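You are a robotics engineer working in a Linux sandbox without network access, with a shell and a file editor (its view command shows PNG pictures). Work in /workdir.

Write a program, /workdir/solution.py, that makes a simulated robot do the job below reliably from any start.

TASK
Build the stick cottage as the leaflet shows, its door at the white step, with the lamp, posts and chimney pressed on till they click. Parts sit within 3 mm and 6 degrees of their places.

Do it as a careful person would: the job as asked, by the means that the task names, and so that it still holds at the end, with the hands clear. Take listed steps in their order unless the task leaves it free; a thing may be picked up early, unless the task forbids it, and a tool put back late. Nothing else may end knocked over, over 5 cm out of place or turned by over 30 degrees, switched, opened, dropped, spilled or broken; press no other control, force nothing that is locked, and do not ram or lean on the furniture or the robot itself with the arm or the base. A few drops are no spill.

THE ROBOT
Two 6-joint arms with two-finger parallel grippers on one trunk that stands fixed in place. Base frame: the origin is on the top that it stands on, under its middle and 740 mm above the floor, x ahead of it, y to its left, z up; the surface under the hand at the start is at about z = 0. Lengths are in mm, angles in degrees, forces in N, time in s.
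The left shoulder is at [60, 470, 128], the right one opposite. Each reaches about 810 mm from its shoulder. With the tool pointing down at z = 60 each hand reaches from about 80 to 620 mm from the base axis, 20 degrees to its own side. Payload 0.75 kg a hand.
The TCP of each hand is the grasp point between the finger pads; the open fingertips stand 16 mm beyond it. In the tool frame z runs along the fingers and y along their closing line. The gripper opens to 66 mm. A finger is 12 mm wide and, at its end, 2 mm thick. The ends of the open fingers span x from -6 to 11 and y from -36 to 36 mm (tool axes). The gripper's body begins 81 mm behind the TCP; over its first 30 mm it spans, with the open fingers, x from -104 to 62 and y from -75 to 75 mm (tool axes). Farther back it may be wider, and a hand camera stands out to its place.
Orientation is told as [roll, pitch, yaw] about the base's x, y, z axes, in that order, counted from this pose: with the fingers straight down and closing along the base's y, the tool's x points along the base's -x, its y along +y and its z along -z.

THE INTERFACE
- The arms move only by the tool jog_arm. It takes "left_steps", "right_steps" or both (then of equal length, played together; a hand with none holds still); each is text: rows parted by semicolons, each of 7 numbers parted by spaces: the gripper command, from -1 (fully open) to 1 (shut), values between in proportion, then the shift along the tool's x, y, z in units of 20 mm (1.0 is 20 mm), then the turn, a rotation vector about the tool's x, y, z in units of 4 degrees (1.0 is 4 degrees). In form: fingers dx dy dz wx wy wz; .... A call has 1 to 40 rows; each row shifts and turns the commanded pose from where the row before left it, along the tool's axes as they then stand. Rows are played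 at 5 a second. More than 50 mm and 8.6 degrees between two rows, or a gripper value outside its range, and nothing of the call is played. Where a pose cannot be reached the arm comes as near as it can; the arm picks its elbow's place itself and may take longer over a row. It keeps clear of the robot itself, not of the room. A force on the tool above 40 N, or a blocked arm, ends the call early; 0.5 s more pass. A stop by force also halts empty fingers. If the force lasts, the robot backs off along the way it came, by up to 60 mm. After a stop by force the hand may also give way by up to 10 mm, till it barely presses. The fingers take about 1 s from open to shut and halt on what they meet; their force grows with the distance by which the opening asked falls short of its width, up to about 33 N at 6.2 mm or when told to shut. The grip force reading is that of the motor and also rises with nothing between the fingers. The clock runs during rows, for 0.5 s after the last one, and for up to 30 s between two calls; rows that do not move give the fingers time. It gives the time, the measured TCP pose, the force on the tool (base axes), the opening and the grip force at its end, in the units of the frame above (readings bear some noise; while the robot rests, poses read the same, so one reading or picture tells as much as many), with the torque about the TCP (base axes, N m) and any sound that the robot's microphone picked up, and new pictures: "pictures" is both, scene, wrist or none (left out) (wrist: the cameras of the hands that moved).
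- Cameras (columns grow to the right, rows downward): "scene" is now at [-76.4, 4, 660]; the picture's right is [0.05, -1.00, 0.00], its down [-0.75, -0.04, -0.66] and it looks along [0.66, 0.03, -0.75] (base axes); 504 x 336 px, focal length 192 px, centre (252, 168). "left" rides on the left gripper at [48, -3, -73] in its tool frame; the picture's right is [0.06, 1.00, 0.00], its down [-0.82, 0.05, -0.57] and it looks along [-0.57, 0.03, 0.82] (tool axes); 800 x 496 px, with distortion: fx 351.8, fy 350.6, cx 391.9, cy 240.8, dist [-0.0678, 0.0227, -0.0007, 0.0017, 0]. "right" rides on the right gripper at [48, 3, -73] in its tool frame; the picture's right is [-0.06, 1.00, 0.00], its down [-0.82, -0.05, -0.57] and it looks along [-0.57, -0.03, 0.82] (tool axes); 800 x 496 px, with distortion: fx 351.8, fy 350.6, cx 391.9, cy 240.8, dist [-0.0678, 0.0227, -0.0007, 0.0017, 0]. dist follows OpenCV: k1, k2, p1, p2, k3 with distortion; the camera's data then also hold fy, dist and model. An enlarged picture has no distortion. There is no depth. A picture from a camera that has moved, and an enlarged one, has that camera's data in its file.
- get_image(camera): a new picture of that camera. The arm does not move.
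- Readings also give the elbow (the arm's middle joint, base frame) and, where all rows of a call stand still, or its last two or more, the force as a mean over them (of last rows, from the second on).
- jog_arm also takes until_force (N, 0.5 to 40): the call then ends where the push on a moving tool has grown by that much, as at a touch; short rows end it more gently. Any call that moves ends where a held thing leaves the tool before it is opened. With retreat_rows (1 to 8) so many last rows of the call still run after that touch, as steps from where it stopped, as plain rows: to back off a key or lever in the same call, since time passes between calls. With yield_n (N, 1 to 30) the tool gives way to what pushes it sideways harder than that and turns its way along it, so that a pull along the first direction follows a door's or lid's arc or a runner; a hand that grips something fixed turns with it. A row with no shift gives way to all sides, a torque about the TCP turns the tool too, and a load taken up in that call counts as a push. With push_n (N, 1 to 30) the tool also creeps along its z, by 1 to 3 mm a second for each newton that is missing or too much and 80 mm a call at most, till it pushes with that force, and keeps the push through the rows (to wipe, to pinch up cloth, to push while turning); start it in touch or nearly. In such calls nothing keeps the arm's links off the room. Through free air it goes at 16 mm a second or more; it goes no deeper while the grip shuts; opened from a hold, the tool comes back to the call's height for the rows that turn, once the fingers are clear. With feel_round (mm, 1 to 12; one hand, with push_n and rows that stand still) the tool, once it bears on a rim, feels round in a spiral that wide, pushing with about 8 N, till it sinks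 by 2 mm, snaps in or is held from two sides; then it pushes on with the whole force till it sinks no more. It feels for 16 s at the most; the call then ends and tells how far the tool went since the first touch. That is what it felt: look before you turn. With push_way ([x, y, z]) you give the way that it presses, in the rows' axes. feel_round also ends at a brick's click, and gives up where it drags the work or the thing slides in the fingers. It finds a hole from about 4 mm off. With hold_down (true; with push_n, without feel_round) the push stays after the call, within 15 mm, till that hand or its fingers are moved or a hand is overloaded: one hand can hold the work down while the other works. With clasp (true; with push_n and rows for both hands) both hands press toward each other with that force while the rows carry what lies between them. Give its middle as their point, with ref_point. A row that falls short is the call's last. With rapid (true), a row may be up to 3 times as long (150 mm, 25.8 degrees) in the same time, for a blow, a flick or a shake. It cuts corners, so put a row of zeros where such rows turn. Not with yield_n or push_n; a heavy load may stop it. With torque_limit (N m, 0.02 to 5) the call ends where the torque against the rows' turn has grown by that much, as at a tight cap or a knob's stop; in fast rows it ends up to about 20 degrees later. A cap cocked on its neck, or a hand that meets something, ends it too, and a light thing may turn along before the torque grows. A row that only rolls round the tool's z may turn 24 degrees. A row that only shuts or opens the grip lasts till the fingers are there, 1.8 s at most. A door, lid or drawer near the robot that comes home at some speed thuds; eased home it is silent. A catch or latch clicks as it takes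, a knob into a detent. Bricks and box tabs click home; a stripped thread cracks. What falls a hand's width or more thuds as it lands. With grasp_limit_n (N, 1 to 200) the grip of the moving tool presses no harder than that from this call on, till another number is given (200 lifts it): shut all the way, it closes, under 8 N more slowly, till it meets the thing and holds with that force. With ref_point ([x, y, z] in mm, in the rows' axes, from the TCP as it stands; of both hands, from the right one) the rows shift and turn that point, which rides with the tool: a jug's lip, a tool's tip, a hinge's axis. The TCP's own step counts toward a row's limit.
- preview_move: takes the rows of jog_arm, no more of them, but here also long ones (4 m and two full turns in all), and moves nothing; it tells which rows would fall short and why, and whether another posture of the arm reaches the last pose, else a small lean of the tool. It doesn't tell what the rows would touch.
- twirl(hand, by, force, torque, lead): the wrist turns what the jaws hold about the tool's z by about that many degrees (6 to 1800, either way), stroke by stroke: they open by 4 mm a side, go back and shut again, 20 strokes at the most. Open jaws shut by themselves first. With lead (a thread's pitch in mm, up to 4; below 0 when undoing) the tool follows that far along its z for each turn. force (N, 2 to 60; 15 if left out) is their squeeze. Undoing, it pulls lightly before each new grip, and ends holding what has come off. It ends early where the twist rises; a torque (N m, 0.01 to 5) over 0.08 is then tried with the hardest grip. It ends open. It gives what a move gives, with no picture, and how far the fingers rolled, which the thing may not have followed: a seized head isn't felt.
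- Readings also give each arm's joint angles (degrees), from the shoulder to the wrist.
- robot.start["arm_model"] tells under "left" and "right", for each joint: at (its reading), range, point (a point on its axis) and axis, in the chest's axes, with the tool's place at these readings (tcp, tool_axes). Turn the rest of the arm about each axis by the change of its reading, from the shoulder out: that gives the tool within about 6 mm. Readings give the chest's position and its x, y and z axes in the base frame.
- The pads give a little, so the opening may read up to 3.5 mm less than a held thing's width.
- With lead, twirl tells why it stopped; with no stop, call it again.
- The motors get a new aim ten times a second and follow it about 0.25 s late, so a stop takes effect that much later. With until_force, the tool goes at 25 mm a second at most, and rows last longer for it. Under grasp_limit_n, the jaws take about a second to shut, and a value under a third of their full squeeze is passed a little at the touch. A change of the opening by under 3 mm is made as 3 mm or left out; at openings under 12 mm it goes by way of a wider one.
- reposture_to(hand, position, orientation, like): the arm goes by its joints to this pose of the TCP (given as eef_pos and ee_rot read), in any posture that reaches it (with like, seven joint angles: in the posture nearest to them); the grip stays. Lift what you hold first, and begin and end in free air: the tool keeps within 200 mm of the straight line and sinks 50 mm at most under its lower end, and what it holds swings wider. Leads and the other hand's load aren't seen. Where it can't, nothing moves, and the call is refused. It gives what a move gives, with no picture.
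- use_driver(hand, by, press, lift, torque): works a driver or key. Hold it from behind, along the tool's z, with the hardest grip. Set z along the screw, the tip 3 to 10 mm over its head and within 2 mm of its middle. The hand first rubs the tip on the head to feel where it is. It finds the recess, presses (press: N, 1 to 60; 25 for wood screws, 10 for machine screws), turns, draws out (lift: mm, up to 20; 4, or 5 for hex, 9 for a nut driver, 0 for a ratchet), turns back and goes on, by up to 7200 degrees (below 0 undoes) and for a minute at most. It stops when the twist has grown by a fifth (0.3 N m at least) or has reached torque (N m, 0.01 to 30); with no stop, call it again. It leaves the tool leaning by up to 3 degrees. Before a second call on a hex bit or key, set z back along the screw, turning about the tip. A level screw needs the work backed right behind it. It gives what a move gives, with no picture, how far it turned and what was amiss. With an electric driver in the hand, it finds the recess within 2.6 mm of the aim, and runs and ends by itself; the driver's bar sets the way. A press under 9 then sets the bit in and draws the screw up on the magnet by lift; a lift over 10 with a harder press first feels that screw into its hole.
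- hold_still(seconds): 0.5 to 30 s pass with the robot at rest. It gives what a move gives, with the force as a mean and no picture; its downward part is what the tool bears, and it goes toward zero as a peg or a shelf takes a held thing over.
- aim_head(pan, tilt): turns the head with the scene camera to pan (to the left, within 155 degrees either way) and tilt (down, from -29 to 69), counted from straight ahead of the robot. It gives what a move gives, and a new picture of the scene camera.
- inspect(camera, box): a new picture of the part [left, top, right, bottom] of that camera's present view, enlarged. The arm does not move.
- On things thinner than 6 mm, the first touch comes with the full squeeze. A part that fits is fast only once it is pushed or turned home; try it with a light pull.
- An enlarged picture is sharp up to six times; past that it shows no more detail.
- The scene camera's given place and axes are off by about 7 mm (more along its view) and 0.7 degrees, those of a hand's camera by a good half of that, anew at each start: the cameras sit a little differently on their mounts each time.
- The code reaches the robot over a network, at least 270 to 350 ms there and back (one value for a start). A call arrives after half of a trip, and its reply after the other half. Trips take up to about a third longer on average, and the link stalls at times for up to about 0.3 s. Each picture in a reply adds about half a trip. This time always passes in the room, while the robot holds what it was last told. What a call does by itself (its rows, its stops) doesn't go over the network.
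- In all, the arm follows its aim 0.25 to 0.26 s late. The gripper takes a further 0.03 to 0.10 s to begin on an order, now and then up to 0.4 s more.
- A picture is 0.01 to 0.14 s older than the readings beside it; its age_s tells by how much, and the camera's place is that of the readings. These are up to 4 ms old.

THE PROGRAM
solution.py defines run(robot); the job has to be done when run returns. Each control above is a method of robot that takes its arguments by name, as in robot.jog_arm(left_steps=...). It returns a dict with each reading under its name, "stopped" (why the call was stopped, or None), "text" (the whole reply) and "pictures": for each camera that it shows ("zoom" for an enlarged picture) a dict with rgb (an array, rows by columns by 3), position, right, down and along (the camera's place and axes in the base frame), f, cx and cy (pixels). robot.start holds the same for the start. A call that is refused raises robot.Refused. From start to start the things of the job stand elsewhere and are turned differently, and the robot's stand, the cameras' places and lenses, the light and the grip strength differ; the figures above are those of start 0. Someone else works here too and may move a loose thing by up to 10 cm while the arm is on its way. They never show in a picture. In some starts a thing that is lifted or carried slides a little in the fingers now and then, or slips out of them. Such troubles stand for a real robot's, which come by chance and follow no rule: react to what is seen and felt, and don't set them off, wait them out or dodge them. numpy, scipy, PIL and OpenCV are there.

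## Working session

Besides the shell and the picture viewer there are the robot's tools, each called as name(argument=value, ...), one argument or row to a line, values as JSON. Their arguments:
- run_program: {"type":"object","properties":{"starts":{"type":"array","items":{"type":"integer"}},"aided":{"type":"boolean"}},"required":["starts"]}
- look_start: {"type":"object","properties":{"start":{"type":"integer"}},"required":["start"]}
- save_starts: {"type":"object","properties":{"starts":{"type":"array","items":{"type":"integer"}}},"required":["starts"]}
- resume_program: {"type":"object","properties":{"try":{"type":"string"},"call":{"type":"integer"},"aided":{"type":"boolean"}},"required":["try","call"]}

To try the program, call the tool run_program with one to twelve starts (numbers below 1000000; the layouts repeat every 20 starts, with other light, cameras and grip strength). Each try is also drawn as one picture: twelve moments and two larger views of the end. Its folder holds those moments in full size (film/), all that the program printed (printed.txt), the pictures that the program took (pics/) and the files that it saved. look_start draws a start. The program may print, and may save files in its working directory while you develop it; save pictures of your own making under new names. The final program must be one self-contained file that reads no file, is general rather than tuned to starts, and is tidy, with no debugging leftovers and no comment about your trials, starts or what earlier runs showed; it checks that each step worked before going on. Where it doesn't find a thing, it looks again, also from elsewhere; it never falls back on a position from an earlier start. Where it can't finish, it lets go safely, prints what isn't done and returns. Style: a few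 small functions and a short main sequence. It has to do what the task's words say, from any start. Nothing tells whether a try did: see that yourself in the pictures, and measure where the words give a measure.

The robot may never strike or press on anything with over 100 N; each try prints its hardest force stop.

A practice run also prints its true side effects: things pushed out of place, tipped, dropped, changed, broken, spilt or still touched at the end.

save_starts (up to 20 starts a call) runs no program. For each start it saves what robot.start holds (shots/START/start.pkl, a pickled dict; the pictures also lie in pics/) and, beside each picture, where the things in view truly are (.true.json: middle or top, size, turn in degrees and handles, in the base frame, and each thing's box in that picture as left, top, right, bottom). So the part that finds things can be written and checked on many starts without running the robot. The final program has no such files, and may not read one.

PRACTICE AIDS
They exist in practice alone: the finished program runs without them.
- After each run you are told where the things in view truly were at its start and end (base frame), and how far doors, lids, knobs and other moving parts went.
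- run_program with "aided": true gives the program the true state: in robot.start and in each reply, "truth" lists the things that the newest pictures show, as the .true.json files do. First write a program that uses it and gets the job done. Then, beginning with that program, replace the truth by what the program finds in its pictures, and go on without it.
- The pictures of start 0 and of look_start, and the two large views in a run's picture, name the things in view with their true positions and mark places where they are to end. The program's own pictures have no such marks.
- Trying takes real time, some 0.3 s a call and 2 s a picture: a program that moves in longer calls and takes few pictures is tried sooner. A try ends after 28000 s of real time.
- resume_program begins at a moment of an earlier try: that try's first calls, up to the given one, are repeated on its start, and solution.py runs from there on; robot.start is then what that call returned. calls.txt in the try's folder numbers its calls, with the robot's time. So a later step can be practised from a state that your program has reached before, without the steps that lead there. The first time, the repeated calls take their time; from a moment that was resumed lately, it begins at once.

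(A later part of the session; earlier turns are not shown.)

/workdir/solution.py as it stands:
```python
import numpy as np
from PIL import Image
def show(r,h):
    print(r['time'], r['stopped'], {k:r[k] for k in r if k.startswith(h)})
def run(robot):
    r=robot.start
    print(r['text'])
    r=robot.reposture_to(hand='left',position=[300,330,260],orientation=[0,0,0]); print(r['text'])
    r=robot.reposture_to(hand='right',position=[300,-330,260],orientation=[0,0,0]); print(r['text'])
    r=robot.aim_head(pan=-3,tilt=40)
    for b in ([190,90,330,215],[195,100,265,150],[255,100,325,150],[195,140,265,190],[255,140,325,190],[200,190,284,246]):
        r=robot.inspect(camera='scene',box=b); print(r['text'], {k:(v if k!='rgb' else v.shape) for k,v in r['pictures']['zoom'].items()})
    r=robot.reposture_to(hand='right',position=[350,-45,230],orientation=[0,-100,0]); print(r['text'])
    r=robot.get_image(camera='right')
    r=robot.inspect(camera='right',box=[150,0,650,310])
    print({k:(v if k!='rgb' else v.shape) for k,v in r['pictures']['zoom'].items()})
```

```bash
cd /workdir; ls runs/003_start0 runs/003_start0/pics; cat runs/003_start0/calls.txt; sed -n 1,70p runs/003_start0/printed.txt; python3 -c "
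from PIL import Image
import glob,numpy as np
f=sorted(glob.glob('runs/003_start0/pics/*zoom*.png'));print(f)
I=[np.array(Image.open(x).convert('RGB')) for x in f]
M=np.vstack([np.hstack(I[1:3]),np.hstack(I[3:5]),np.hstack([I[0],I[5]])])
Image.fromarray(M).resize((1512,1512),Image.LANCZOS).save('/tmp/m.png')"
```

```text
runs/003_start0:
calls.txt
film
film.png
pics
printed.txt
solution.py

runs/003_start0/pics:
000_left.json
000_left.png
000_right.json
000_right.png
000_scene.json
000_scene.png
003_scene.json
003_scene.png
004_zoom.json
004_zoom.png
005_zoom.json
005_zoom.png
006_zoom.json
006_zoom.png
007_zoom.json
007_zoom.png
008_zoom.json
008_zoom.png
009_zoom.json
009_zoom.png
1 2.0 s reposture_to
2 3.4 s reposture_to
3 4.8 s aim_head
4 5.2 s inspect
5 5.7 s inspect
6 6.2 s inspect
7 6.7 s inspect
8 7.1 s inspect
9 7.6 s inspect
time: 0.0
left_eef_pos: [341.7, 89.2, 257.0]
left_ee_rot: [1.1, 0.7, -0.4]
left_contact_force: [-0.3, -0.4, 0.1]
left_torque: [0.06, 0.02, 0.0]
left_gripper_width: 66.0
left_grasp_force: 0.0
left_joint angles: [53.5, 27.8, 0.0, 44.6, 0.0, 109.0, 53.1]
left_elbow: [174.1, 315.2, 366.0]
right_eef_pos: [334.8, -249.5, 258.7]
right_ee_rot: [-0.7, 0.9, 0.4]
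right_contact_force: [0.5, 0.1, 0.2]
right_torque: [-0.03, 0.04, -0.02]
right_gripper_width: 66.0
right_grasp_force: 0.1
right_joint angles: [38.7, -0.4, 0.0, 84.6, 0.0, 96.9, 38.3]
right_elbow: [105.2, -433.9, 427.9]
chest position: [-0.2, -0.0, 128.1]
chest axes: [[1.0, 0.0004, 0.0], [-0.0004, 1.0, 0.0], [0.0, 0.0, 1.0]]
head pan, tilt: [2.7, 48.6]
time: 2.0
left_eef_pos: [301.4, 328.2, 254.8]
left_ee_rot: [0.8, 0.9, 0.1]
left_contact_force: [4.4, -3.9, 2.6]
left_torque: [0.09, 0.01, 0.11]
left_gripper_width: 66.0
left_grasp_force: 0.2
left_joint angles: [30.6, -14.1, 0.0, 100.1, -0.2, 95.2, 30.6]
left_elbow: [47.0, 477.9, 434.1]
right_eef_pos: [334.9, -249.9, 258.7]
right_ee_rot: [-0.8, 0.8, 0.3]
right_contact_force: [0.2, 0.1, 0.3]
right_torque: [-0.02, 0.06, 0.04]
right_gripper_width: 66.0
right_grasp_force: 0.2
right_joint angles: [38.7, -0.4, 0.0, 84.6, -0.1, 96.9, 38.3]
right_elbow: [105.2, -433.9, 427.9]
chest position: [-0.2, -0.0, 128.1]
chest axes: [[1.0, 0.0, 0.0], [0.0, 1.0, 0.0], [0.0, 0.0, 1.0]]
head pan, tilt: [2.7, 48.6]
time: 3.4
left_eef_pos: [301.2, 328.3, 254.4]
left_ee_rot: [0.8, 0.9, 0.1]
left_contact_force: [4.1, -3.9, 3.3]
left_torque: [0.1, 0.09, 0.09]
left_gripper_width: 66.0
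left_grasp_force: 0.1
left_joint angles: [30.6, -14.1, 0.0, 100.2, -0.2, 95.2, 30.6]
left_elbow: [47.0, 477.9, 434.1]
right_eef_pos: [302.1, -328.4, 255.1]
right_ee_rot: [-0.5, 1.0, -0.4]
right_contact_force: [4.2, 3.5, 3.6]
right_torque: [-0.11, 0.01, -0.09]
right_gripper_width: 66.0
right_grasp_force: 0.2
right_joint angles: [30.3, -14.0, 0.0, 99.9, 0.1, 95.2, 30.6]
right_elbow: [47.1, -476.8, 433.9]
chest position: [-0.2, -0.0, 128.1]
chest axes: [[1.0, 0.0, 0.0], [0.0, 1.0, 0.0], [0.0, 0.0, 1.0]]
head pan, tilt: [2.7, 48.6]
2.69 times; it has an f, cx and cy of its own {'position': array([-68.8,  -4.7, 673.1]), 'right': array([-0.0513, -0.9987,  0.    ]), 'down': array([-0.6423,  0.033 , -0.7657]), 'along': array([ 0.7647, -0.0392, -0.6432]), 'f': 516.1, 'cx': 230.5, 'cy': 209.7, 'age_s': 0.032, 'rgb': (336, 504, 3)}
6.72 times; it has an f, cx and cy of its own {'position': array([-68.8,  -4.7, 673.1]), 'right': array([-0.0513, -0.9987,  0.    ]), 'down': array([-0.6423,  0.033 , -0.7657]), 'along': array([ 0.7647, -0.0392, -0.6432]), 'f': 1290.2, 'cx': 399.8, 'cy': 457.0, 'age_s': 0.033, 'rgb': (336, 504, 3)}
6.72 times; it has an f, cx and cy of its own {'position': array([-68.8,  -4.7, 673.1]), 'right': array([-0.0513, -0.9987,  0.    ]), 'down': array([-0.6423,  0.033 , -0.7657]), 'along': array([ 0.7647, -0.0392, -0.6432]), 'f': 1290.2, 'cx': -3.4, 'cy': 457.0, 'age_s': 0.048, 'rgb': (336, 504, 3)}
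6.72 times; it has an f, cx and cy of its own {'position': array([-68.8,  -4.7, 673.1]), 'right': array([-0.0513, -0.9987,  0.    ]), 'down': array([-0.6423,  0.033 , -0.7657]), 'along': array([ 0.7647, -0.0392, -0.6432]), 'f': 1290.2, 'cx': 399.8, 'cy': 188.2, 'age_s': 0.023, 'rgb': (336, 504, 3)}
6.72 times; it has an f, cx and cy of its own {'position': array([-68.8,  -4.7, 673.1]), 'right': array([-0.0513, -0.9987,  0.    ]), 'down': array([-0.6423,  0.033 , -0.7657]), 'along': array([ 0.7647, -0.0392, -0.6432]), 'f': 1290.2, 'cx': -3.4, 'cy': 188.2, 'age_s': 0.038, 'rgb': (336, 504, 3)}
6.00 times; it has an f, cx and cy of its own {'position': array([-68.8,  -4.7, 673.1]), 'right': array([-0.0513, -0.9987,  0.    ]), 'down': array([-0.6423,  0.033 , -0.7657]), 'along': array([ 0.7647, -0.0392, -0.6432]), 'f': 1151.9, 'cx': 312.0, 'cy': -132.0, 'age_s': 0.033, 'rgb': (336, 504, 3)}
Traceback (most recent call last):
['runs/003_start0/pics/004_zoom.png', 'runs/003_start0/pics/005_zoom.png', 'runs/003_start0/pics/006_zoom.png', 'runs/003_start0/pics/007_zoom.png', 'runs/003_start0/pics/008_zoom.png', 'runs/003_start0/pics/009_zoom.png']
```

View /tmp/m.png

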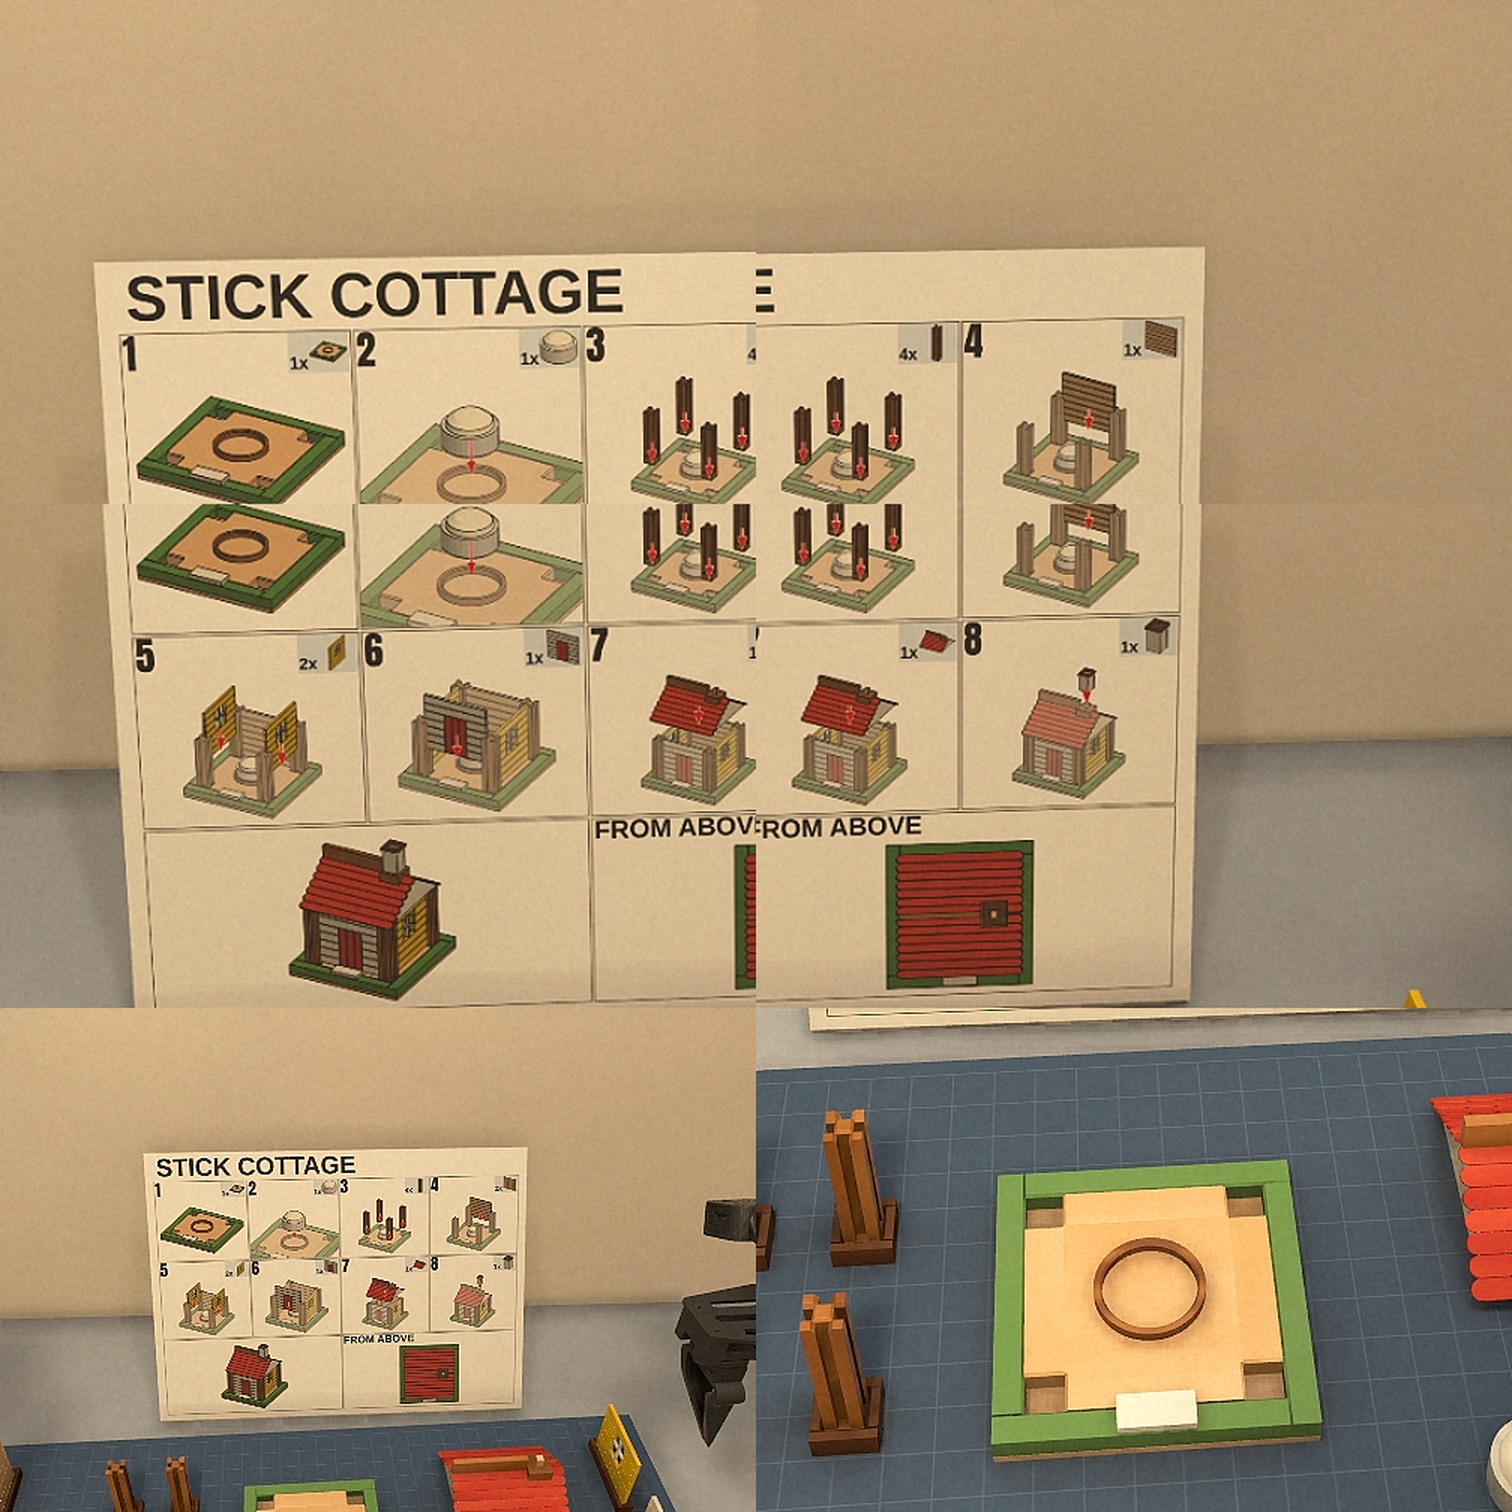

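```bash
mkdir -p /workdir/dev; cd /workdir; cat > dev/base0.py <<'E'
import numpy as np, pickle, time
from scipy.spatial.transform import Rotation as Rot
R0=np.diag([-1.,1.,-1.])
def rotm(rpy): return Rot.from_euler('xyz',rpy,degrees=True).as_matrix()@R0
def pose(r,h): return np.array(r[h+'_eef_pos'],float), rotm(r[h+'_ee_rot'])
def rows(g,steps): return '; '.join('%.3f '%g+' '.join('%.5f'%v for v in np.r_[np.array(s[:3])/20,np.array(s[3:])/4]) for s in steps)
def line(r,tag,h):
    print(tag, r['time'], r['stopped'], r[h+'_eef_pos'], r[h+'_ee_rot'], 'F',r[h+'_contact_force'], 'J',r[h+'_joint angles'], 'w',r[h+'_gripper_width'])
E
cat dev/base0.py > solution.py; cat >> solution.py <<'E'
def run(robot):
    log=[]
    h='left'
    def jog(tag,steps,g=-1,**k):
        r=robot.jog_arm(**{h+'_steps':rows(g,steps)},**k); line(r,tag,h); return r
    r=robot.reposture_to(hand='right',position=[300,-330,260],orientation=[0,0,0])
    r=robot.reposture_to(hand='left',position=[340,0,140],orientation=[0,0,0]); line(r,'rep',h)
    print(r['text']); print(r.keys())
    Z=[0]*6
    for i in range(3): jog('zero',[Z])
    for i in range(8): jog('+1y',[[0,1,0,0,0,0]])
    for i in range(8): jog('-1y',[[0,-1,0,0,0,0]])
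    for i in range(8): jog('+1z',[[0,0,1,0,0,0]])
    for i in range(8): jog('-1z',[[0,0,-1,0,0,0]])
    for i in range(6): jog('+1x',[[1,0,0,0,0,0]])
    for i in range(6): jog('-1x',[[-1,0,0,0,0,0]])
    for i in range(4): jog('+.5wz',[[0,0,0,0,0,.5]])
    for i in range(4): jog('-.5wz',[[0,0,0,0,0,-.5]])
    r=robot.hold_still(seconds=3); line(r,'hold',h)
    def shot(h,p,o,boxes=()):
        r=robot.reposture_to(hand=h,position=p,orientation=o); line(r,'rep',h)
        r=robot.get_image(camera=h); log.append(r)
        for b in boxes:
            r=robot.inspect(camera=h,box=b); log.append(r)
    shot('left',[380,-6,110],[0,0,0],[[200,0,600,248]])
    print(log[0]['truth'])
    shot('left',[400,150,150],[0,0,0],[[200,0,600,248]])
    shot('left',[400,270,150],[0,0,0],[[200,0,600,248]])
    robot.reposture_to(hand='left',position=[300,330,260],orientation=[0,0,0])
    shot('right',[440,-200,150],[0,0,0],[[200,0,600,248]])
    shot('right',[310,-200,120],[0,0,0],[[200,0,600,248]])
    shot('right',[350,-250,150],[0,0,0],[[200,0,600,248]])
    robot.reposture_to(hand='right',position=[300,-500,260],orientation=[0,0,0])
    robot.aim_head(pan=-25,tilt=52)
    for b in ([210,140,294,196],[230,170,314,226],[280,150,364,206]):
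        log.append(robot.inspect(camera='scene',box=b))
    pickle.dump(log,open('log.pkl','wb'))
E
```

```text
(no output)
```

run_program(
  starts=[0],
  aided=true,
)

```text
start 0: the program ran to its end; ended at 85 s after 82 calls; force stops 0; side effects: none; picture: runs/004_start0/film.png
truly, at the start (base frame, mm): cottage plot middle [367.0, -6.0, 29.0], turned -89.0 degrees; plain wall middle [422.0, 300.0, 54.0], turned 1.0 degrees; window wall middle [306.0, 238.0, 54.0], turned 1.0 degrees; window wall middle [435.0, -320.0, 54.0], turned 1.0 degrees; door wall middle [318.0, -322.0, 54.0], turned 1.0 degrees; cottage roof middle [416.0, -200.0, 50.0], turned -89.0 degrees; battery puck lamp middle [280.0, -158.0, 32.0], turned -89.0 degrees; grooved post middle [319.0, 118.0, 59.0], turned -89.0 degrees; grooved post middle [409.0, 120.0, 59.0], turned -89.0 degrees; grooved post middle [318.0, 173.0, 59.0], turned -89.0 degrees; grooved post middle [408.0, 175.0, 59.0], turned -89.0 degrees; chimney stack middle [282.0, -243.0, 34.0], turned -89.0 degrees; blue craft board middle [367.0, -6.0, 16.0], turned -89.0 degrees; stick cottage leaflet middle [647.0, -46.0, 133.0], turned -90.0 degrees
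truly, at the end (base frame, mm): cottage plot middle [367.0, -6.0, 29.0], turned -89.0 degrees; plain wall middle [422.0, 300.0, 54.0], turned 1.0 degrees; window wall middle [306.0, 238.0, 54.0], turned 1.0 degrees; window wall middle [435.0, -320.0, 54.0], turned 1.0 degrees; door wall middle [318.0, -322.0, 54.0], turned 1.0 degrees; cottage roof middle [416.0, -200.0, 50.0], turned -89.0 degrees; battery puck lamp middle [280.0, -158.0, 32.0], turned -89.0 degrees; grooved post middle [319.0, 118.0, 59.0], turned -89.0 degrees; grooved post middle [409.0, 120.0, 59.0], turned -89.0 degrees; grooved post middle [318.0, 173.0, 59.0], turned -89.0 degrees; grooved post middle [408.0, 175.0, 59.0], turned -89.0 degrees; chimney stack middle [282.0, -243.0, 34.0], turned -89.0 degrees; blue craft board middle [367.0, -6.0, 16.0], turned -89.0 degrees
32.0, 19.0], 'yaw': -89.0, 'tilt': 0, 'foot_top_z': [19.0, 38.0]}, {'name': 'plain wall', 'centre': [422.0, 300.0, 54.0], 'size': [81.0, 4.0, 70.0], 'yaw': 1.0, 'tilt': 0, 'foot_top_z': [19.0, 89.0]}, {'name': 'window wall', 'centre': [306.0, 238.0, 54.0], 'size': [81.0, 4.0, 70.0], 'yaw': 1.0, 'tilt': 0, 'foot_top_z': [19.0, 89.0]}, {'name': 'window wall', 'centre': [435.0, -320.0, 54.0], 'size': [81.0, 4.0, 70.0], 'yaw': 1.0, 'tilt': 0, 'foot_top_z': [19.0, 89.0]}, {'name': 'door wall', 'centre': [318.0, -322.0, 54.0], 'size': [81.0, 4.0, 70.0], 'yaw': 1.0, 'tilt': 0, 'foot_top_z': [19.0, 89.0]}, {'name': 'cottage roof', 'centre': [416.0, -200.0, 50.0], 'size': [110.0, 112.0, 61.0], 'yaw': -89.0, 'tilt': 0, 'foot_top_z': [19.0, 80.0]}, {'name': 'battery puck lamp', 'centre': [280.0, -158.0, 32.0], 'size': [40.0, 40.0, 26.0], 'yaw': -89.0, 'tilt': 0, 'foot_top_z': [19.0, 45.0]}, {'name': 'grooved post', 'centre': [319.0,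 118.0, 59.0], 'size': [16.0, 16.0, 80.0], 'yaw': -89.0, 'tilt': 0, 'foot_top_z': [19.0, 99.0]}, {'name': 'grooved post', 'centre': [409.0, 120.0, 59.0], 'size': [16.0, 16.0, 80.0], 'yaw': -89.0, 'tilt': 0, 'foot_top_z': [19.0, 99.0]}, {'name': 'grooved post', 'centre': [318.0, 173.0, 59.0], 'size': [16.0, 16.0, 80.0], 'yaw': -89.0, 'tilt': 0, 'foot_top_z': [19.0, 99.0]}, {'name': 'grooved post', 'centre': [408.0, 175.0, 59.0], 'size': [16.0, 16.0, 80.0], 'yaw': -89.0, 'tilt': 0, 'foot_top_z': [19.0, 99.0]}, {'name': 'chimney stack', 'centre': [282.0, -243.0, 34.0], 'size': [21.0, 21.0, 30.0], 'yaw': -89.0, 'tilt': 0, 'foot_top_z': [19.0, 49.0]}, {'name': 'blue craft board', 'centre': [367.0, -6.0, 16.0], 'size': [740.0, 300.0, 31.0], 'yaw': -89.0, 'tilt': 0, 'foot_top_z': [0.0, 31.0]}, {'name': 'stick cottage leaflet', 'centre': [647.0, -46.0, 133.0], 'size': [420.0, 193.0, 265.0], 'yaw': -90.0, 'tilt': 0, 'foot_top_z': [0.0, 265.0]}]
rep 67.2 None [398.6, 148.6, 134.4] [1.5, 1.5, 0.0] F [7.6, -7.1, 1.8] J [43.5, 24.2, 0.0, 74.1, 0.0, 83.9, 43.4] w 66.0
rep 69.6 None [399.5, 269.0, 139.3] [1.0, 1.5, 0.1] F [6.1, -5.4, 0.2] J [30.7, 9.9, 0.0, 94.5, -0.1, 77.5, 30.7] w 66.0
rep 73.8 None [436.6, -204.1, 141.3] [-0.9, 1.5, 0.3] F [-7.7, -4.5, -2.1] J [35.1, 22.5, 0.0, 75.5, 0.2, 83.8, 34.8] w 66.0
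rep 76.3 None [310.8, -201.0, 111.3] [-1.1, 1.2, 0.3] F [5.5, 4.7, 0.3] J [46.9, 6.6, 0.0, 104.6, 0.2, 70.5, 46.5] w 66.0
rep 78.5 None [346.3, -251.7, 135.8] [-1.3, 1.9, -0.3] F [-0.7, -0.2, -4.3] J [37.2, 4.1, 0.0, 102.8, 0.2, 75.4, 37.4] w 66.0
```

```bash
cd /workdir; cut -c1-200 runs/004_start0/printed.txt | sed -n '1p;18,85p'; ls runs/004_start0 runs/004_start0/pics | grep -v json
```

```text
rep 2.6 None [338.5, 3.9, 130.2] [1.6, 0.8, -0.5] F [-7.3, 10.8, -2.9] J [59.2, 43.8, 0.0, 41.2, -0.2, 96.9, 58.7] w 66.0
right_elbow: [47.0, -478.0, 433.0]
chest position: [-0.2, -0.0, 128.1]
chest axes: [[1.0, 0.0, 0.0], [0.0, 1.0, 0.0], [0.0, 0.0, 1.0]]
head pan, tilt: [2.7, 48.6]
dict_keys(['stopped', 'text', 'time', 'left_eef_pos', 'left_ee_rot', 'left_contact_force', 'left_torque', 'left_gripper_width', 'left_grasp_force', 'left_joint angles', 'left_elbow', 'right_eef_pos', 
zero 3.7 None [338.8, 3.0, 130.2] [1.5, 0.7, -0.4] F [-6.1, 8.9, -2.2] J [59.2, 43.8, 0.0, 41.1, -0.2, 96.7, 58.8] w 66.0
zero 4.7 None [338.8, 2.9, 130.2] [1.5, 0.7, -0.4] F [-4.9, 9.1, -1.3] J [59.2, 43.8, 0.0, 41.1, -0.2, 96.7, 58.8] w 66.0
zero 5.7 None [338.9, 2.9, 130.2] [1.5, 0.7, -0.4] F [-4.9, 9.5, -1.9] J [59.2, 43.8, 0.0, 41.1, -0.2, 96.7, 58.8] w 66.0
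+1y 6.7 None [338.9, 2.8, 130.2] [1.5, 0.7, -0.4] F [-6.0, 10.0, -1.9] J [59.2, 43.9, 0.0, 41.1, -0.2, 96.7, 58.8] w 66.0
+1y 7.8 None [339.2, 2.3, 127.8] [1.4, 0.6, -0.4] F [4.5, -7.3, 2.2] J [59.2, 43.9, 0.0, 41.4, -0.2, 96.3, 58.8] w 66.0
+1y 8.8 None [338.9, 2.9, 126.0] [1.5, 0.7, -0.4] F [4.4, -8.8, 2.6] J [59.2, 43.9, 0.0, 41.7, -0.2, 96.1, 58.8] w 66.0
+1y 9.8 None [338.5, 3.4, 123.7] [1.8, 0.9, -0.4] F [6.0, -10.1, 2.5] J [59.2, 43.9, 0.0, 42.3, -0.2, 95.8, 58.8] w 66.0
+1y 10.8 None [338.0, 4.3, 120.1] [2.1, 1.0, -0.4] F [7.4, -13.4, 2.9] J [59.2, 43.9, 0.0, 42.9, -0.1, 95.6, 58.8] w 66.0
+1y 11.9 None [337.4, 5.6, 118.4] [2.3, 1.1, -0.4] F [8.4, -14.4, 2.4] J [59.2, 43.7, 0.0, 43.6, -0.1, 95.2, 58.8] w 66.0
+1y 12.9 None [337.5, 5.7, 118.5] [2.3, 1.1, -0.3] F [7.9, -14.2, 1.3] J [59.2, 43.6, 0.0, 43.7, -0.1, 95.2, 58.8] w 66.0
+1y 13.9 None [336.8, 7.1, 118.7] [2.3, 1.2, -0.3] F [8.4, -14.7, 2.5] J [59.2, 43.1, 0.0, 44.7, -0.1, 94.8, 58.8] w 66.0
-1y 14.9 None [336.9, 7.5, 119.0] [2.3, 1.2, -0.3] F [0.6, -2.7, -1.0] J [59.2, 43.0, 0.0, 44.8, -0.1, 94.8, 58.8] w 66.0
-1y 15.9 None [336.7, 7.8, 120.2] [2.3, 1.2, -0.3] F [-3.6, 4.7, -3.2] J [59.1, 43.0, 0.0, 44.6, -0.1, 95.0, 58.8] w 66.0
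-1y 17.0 None [337.3, 7.0, 122.7] [2.0, 1.0, -0.3] F [-3.5, 7.0, -3.1] J [59.1, 43.0, 0.0, 44.1, -0.1, 95.2, 58.8] w 66.0
-1y 18.0 None [337.5, 6.6, 124.6] [1.9, 0.9, -0.3] F [-4.2, 8.6, -3.4] J [59.1, 42.9, 0.0, 43.7, -0.1, 95.4, 58.8] w 66.0
-1y 19.0 None [338.5, 5.2, 130.0] [1.4, 0.6, -0.3] F [-6.9, 12.1, -2.6] J [59.1, 42.9, 0.0, 42.7, -0.1, 95.8, 58.8] w 66.0
-1y 20.0 None [338.5, 5.0, 129.7] [1.4, 0.6, -0.3] F [-6.6, 12.1, -3.0] J [59.1, 43.0, 0.0, 42.6, -0.1, 95.9, 58.8] w 66.0
-1y 21.1 None [339.0, 4.1, 129.5] [1.4, 0.6, -0.3] F [-7.4, 13.3, -2.6] J [59.1, 43.4, 0.0, 42.0, -0.1, 96.1, 58.8] w 66.0
-1y 22.1 None [339.6, 3.1, 129.7] [1.4, 0.6, -0.3] F [-7.0, 11.4, -3.0] J [59.1, 43.8, 0.0, 41.3, -0.1, 96.5, 58.8] w 66.0
+1z 23.1 None [339.8, 2.7, 129.5] [1.3, 0.6, -0.3] F [-1.5, 1.9, 0.2] J [59.1, 43.8, 0.0, 41.2, -0.1, 96.4, 58.8] w 66.0
+1z 24.1 None [339.8, 2.6, 129.3] [1.2, 0.5, -0.3] F [-3.5, 5.8, 0.1] J [59.1, 43.8, 0.0, 41.2, -0.1, 96.3, 58.8] w 66.0
+1z 25.1 None [339.8, 2.5, 129.2] [1.2, 0.5, -0.3] F [-4.2, 5.6, -0.2] J [59.2, 43.8, 0.0, 41.2, -0.1, 96.3, 58.8] w 66.0
+1z 26.2 None [340.4, 1.3, 129.1] [1.0, 0.4, -0.3] F [0.3, 1.0, 1.9] J [59.2, 43.9, 0.0, 41.2, -0.1, 96.0, 58.8] w 66.0
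+1z 27.4 None [340.3, 1.6, 125.4] [1.2, 0.5, -0.3] F [-2.2, 3.2, 0.1] J [59.2, 43.9, 0.0, 41.9, -0.1, 95.5, 58.8] w 66.0
+1z 28.4 None [340.3, 1.5, 125.3] [1.2, 0.5, -0.3] F [-1.1, 2.5, 1.2] J [59.2, 43.9, 0.0, 41.9, -0.1, 95.5, 58.8] w 66.0
+1z 29.4 None [340.5, 1.1, 125.2] [1.1, 0.4, -0.3] F [0.6, -1.5, 1.3] J [59.2, 43.9, 0.0, 41.9, -0.1, 95.4, 58.8] w 66.0
+1z 30.4 None [340.3, 1.5, 122.3] [1.2, 0.5, -0.3] F [2.9, -3.9, 2.3] J [59.2, 43.9, 0.0, 42.4, -0.1, 95.0, 58.8] w 66.0
-1z 31.4 None [339.9, 2.2, 122.2] [1.4, 0.6, -0.3] F [-4.4, 8.4, -1.6] J [59.2, 43.9, 0.0, 42.4, -0.1, 95.2, 58.8] w 66.0
-1z 32.5 None [339.9, 2.2, 122.2] [1.4, 0.6, -0.3] F [-5.5, 7.6, -1.5] J [59.2, 43.9, 0.0, 42.4, -0.1, 95.2, 58.8] w 66.0
-1z 33.5 None [339.6, 2.6, 122.2] [1.5, 0.7, -0.3] F [-3.0, 5.4, -1.6] J [59.2, 44.0, 0.0, 42.4, -0.1, 95.4, 58.8] w 66.0
-1z 34.5 None [339.4, 2.7, 124.8] [1.5, 0.7, -0.3] F [-6.6, 11.7, -3.3] J [59.2, 43.9, 0.0, 41.9, -0.1, 95.8, 58.8] w 66.0
-1z 35.5 None [339.8, 2.4, 126.5] [1.4, 0.6, -0.3] F [-7.3, 13.6, -3.1] J [59.2, 43.9, 0.0, 41.5, -0.1, 96.0, 58.8] w 66.0
-1z 36.5 None [339.8, 2.3, 126.6] [1.4, 0.6, -0.3] F [-3.1, 6.2, -0.9] J [59.2, 44.0, 0.0, 41.5, -0.1, 96.1, 58.8] w 66.0
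-1z 37.5 None [339.7, 2.4, 126.6] [1.4, 0.6, -0.3] F [-2.7, 4.5, -2.1] J [59.2, 44.0, 0.0, 41.5, -0.1, 96.1, 58.8] w 66.0
-1z 38.5 None [339.0, 3.1, 127.6] [1.6, 0.7, -0.3] F [-7.0, 10.3, -3.2] J [59.2, 44.0, 0.0, 41.3, -0.1, 96.4, 58.8] w 66.0
+1x 39.5 None [339.5, 2.8, 128.8] [1.5, 0.7, -0.3] F [-4.0, 6.6, -1.1] J [59.2, 44.0, 0.0, 41.0, -0.1, 96.6, 58.8] w 66.0
+1x 40.6 None [339.5, 2.7, 128.8] [1.4, 0.7, -0.2] F [0.4, 1.7, 1.0] J [59.2, 44.0, 0.0, 41.0, -0.1, 96.6, 58.9] w 66.0
+1x 41.6 None [339.7, 2.0, 128.7] [1.3, 0.6, -0.1] F [3.8, -5.1, 2.5] J [59.2, 44.0, 0.0, 41.0, -0.1, 96.5, 59.0] w 66.0
+1x 42.6 None [339.2, 2.7, 125.8] [1.5, 0.7, -0.1] F [5.4, -7.5, 2.3] J [59.2, 44.0, 0.0, 41.5, -0.1, 96.1, 59.1] w 66.0
+1x 43.6 None [337.5, 2.8, 122.0] [1.9, 0.9, -0.1] F [7.3, -10.0, 2.2] J [59.3, 44.0, 0.0, 42.3, -0.1, 95.8, 59.2] w 66.0
+1x 44.7 None [337.0, 2.4, 122.1] [1.9, 0.9, -0.1] F [5.3, -8.4, 1.1] J [59.4, 44.0, 0.0, 42.3, -0.1, 95.8, 59.3] w 66.0
-1x 45.7 None [336.2, 2.7, 122.2] [2.0, 1.0, -0.1] F [-0.5, 4.1, -1.9] J [59.5, 44.0, 0.0, 42.3, -0.1, 95.9, 59.3] w 66.0
-1x 46.7 None [336.1, 2.7, 122.4] [2.0, 1.0, -0.1] F [1.0, -2.0, -0.1] J [59.5, 44.0, 0.0, 42.3, -0.1, 96.0, 59.3] w 66.0
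-1x 47.8 None [336.1, 2.7, 122.5] [2.0, 1.0, -0.1] F [-3.6, 6.6, -2.7] J [59.5, 44.0, 0.0, 42.3, -0.1, 95.9, 59.3] w 66.0
-1x 48.8 None [336.4, 2.4, 124.8] [1.8, 0.9, -0.1] F [-5.6, 8.5, -3.1] J [59.5, 44.0, 0.0, 41.9, -0.1, 96.2, 59.3] w 66.0
-1x 49.8 None [336.7, 1.7, 126.9] [1.6, 0.8, -0.1] F [-6.7, 9.1, -2.5] J [59.5, 43.9, 0.0, 41.5, -0.1, 96.4, 59.3] w 66.0
-1x 50.8 None [336.7, 1.8, 127.6] [1.6, 0.8, -0.1] F [-6.5, 11.0, -3.1] J [59.5, 44.0, 0.0, 41.4, -0.1, 96.5, 59.3] w 66.0
+.5wz 51.9 None [336.4, 1.4, 128.9] [1.5, 0.8, -0.5] F [-7.1, 12.8, -3.6] J [59.5, 44.0, 0.0, 41.1, 0.0, 96.6, 58.9] w 66.0
+.5wz 52.9 None [336.1, 1.1, 129.0] [1.4, 0.9, -1.1] F [-6.7, 11.4, -3.4] J [59.5, 44.0, 0.0, 41.1, 0.1, 96.7, 58.4] w 66.0
+.5wz 54.1 None [337.0, 0.5, 129.0] [1.2, 0.7, -1.5] F [-1.3, 2.5, 0.7] J [59.4, 44.0, 0.0, 41.0, 0.0, 96.4, 57.9] w 66.0
+.5wz 55.1 None [337.0, 0.6, 128.9] [1.2, 0.8, -1.9] F [-2.6, 5.1, -1.8] J [59.4, 44.0, 0.0, 41.0, 0.0, 96.4, 57.5] w 66.0
-.5wz 56.2 None [336.9, 0.2, 128.9] [1.1, 0.8, -1.9] F [-0.4, 0.4, 1.0] J [59.4, 44.0, 0.0, 41.0, 0.1, 96.4, 57.5] w 66.0
-.5wz 57.2 None [337.7, 1.1, 128.7] [1.3, 0.7, -1.2] F [-7.3, 10.9, -3.2] J [59.4, 44.0, 0.0, 41.0, -0.1, 96.5, 58.1] w 66.0
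-.5wz 58.2 None [337.4, 0.9, 128.7] [1.3, 0.7, -1.2] F [-2.8, 5.2, -0.5] J [59.4, 44.0, 0.0, 41.0, 0.0, 96.5, 58.2] w 66.0
-.5wz 59.2 None [337.6, -0.1, 128.3] [1.0, 0.8, -0.7] F [2.9, -6.0, 2.5] J [59.4, 44.0, 0.0, 41.0, 0.1, 96.2, 58.7] w 66.0
hold 63.0 None [337.6, 0.5, 127.7] [1.1, 0.8, -0.7] F [2.4, -5.6, 1.6] J [59.4, 44.0, 0.0, 41.1, 0.2, 96.2, 58.7] w 66.0
rep 64.3 None [378.0, -4.0, 99.0] [1.1, 0.9, 0.0] F [-8.3, 11.6, -2.3] J [56.1, 54.9, 0.0, 26.2, 0.2, 100.4, 56.1] w 66.0
[{'name': 'cottage plot', 'centre': [367.0, -6.0, 29.0], 'size': [132.0, 132.0, 19.0], 'yaw': -89.0, 'tilt': 0, 'foot_top_z': [19.0, 38.0]}, {'name': 'plain wall', 'centre': [422.0, 300.0, 54.0], 'siz
rep 67.2 None [398.6, 148.6, 134.4] [1.5, 1.5, 0.0] F [7.6, -7.1, 1.8] J [43.5, 24.2, 0.0, 74.1, 0.0, 83.9, 43.4] w 66.0
rep 69.6 None [399.5, 269.0, 139.3] [1.0, 1.5, 0.1] F [6.1, -5.4, 0.2] J [30.7, 9.9, 0.0, 94.5, -0.1, 77.5, 30.7] w 66.0
rep 73.8 None [436.6, -204.1, 141.3] [-0.9, 1.5, 0.3] F [-7.7, -4.5, -2.1] J [35.1, 22.5, 0.0, 75.5, 0.2, 83.8, 34.8] w 66.0
rep 76.3 None [310.8, -201.0, 111.3] [-1.1, 1.2, 0.3] F [5.5, 4.7, 0.3] J [46.9, 6.6, 0.0, 104.6, 0.2, 70.5, 46.5] w 66.0
rep 78.5 None [346.3, -251.7, 135.8] [-1.3, 1.9, -0.3] F [-0.7, -0.2, -4.3] J [37.2, 4.1, 0.0, 102.8, 0.2, 75.4, 37.4] w 66.0
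runs/004_start0:
calls.txt
film
film.png
log.pkl
pics
printed.txt
solution.py

runs/004_start0/pics:
000_left.png
000_right.png
000_scene.png
072_left.png
073_zoom.png
075_left.png
076_zoom.png
079_left.png
080_zoom.png
084_right.png
085_zoom.png
087_right.png
088_zoom.png
090_right.png
092_zoom.png
094_scene.png
095_zoom.png
096_zoom.png
097_zoom.png
```

```bash
cd /workdir; cat > dev/mont.py <<'E'
import sys,numpy as np
from PIL import Image
def mont(files,cols=2,out='/tmp/m.png',scale=1):
    I=[Image.open(f).convert('RGB') if isinstance(f,str) else Image.fromarray(f) for f in files]
    w=max(i.width for i in I);h=max(i.height for i in I)
    rows=(len(I)+cols-1)//cols
    M=Image.new('RGB',(w*cols,h*rows))
    for k,i in enumerate(I): M.paste(i,(k%cols*w,k//cols*h))
    if scale!=1: M=M.resize((int(M.width*scale),int(M.height*scale)),Image.LANCZOS)
    M.save(out)
if __name__=='__main__': mont(sys.argv[3:],int(sys.argv[2]),sys.argv[1])
E
P=runs/004_start0/pics; python3 dev/mont.py /tmp/a.png 2 $P/072_left.png $P/073_zoom.png $P/075_left.png $P/076_zoom.png $P/079_left.png $P/080_zoom.png;  python3 dev/mont.py /tmp/b.png 2 $P/084_right.png $P/085_zoom.png $P/087_right.png $P/088_zoom.png $P/090_right.png $P/092_zoom.png; python3 dev/mont.py /tmp/c.png 3 $P/09[567]_zoom.png
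```

```text
(no output)
```

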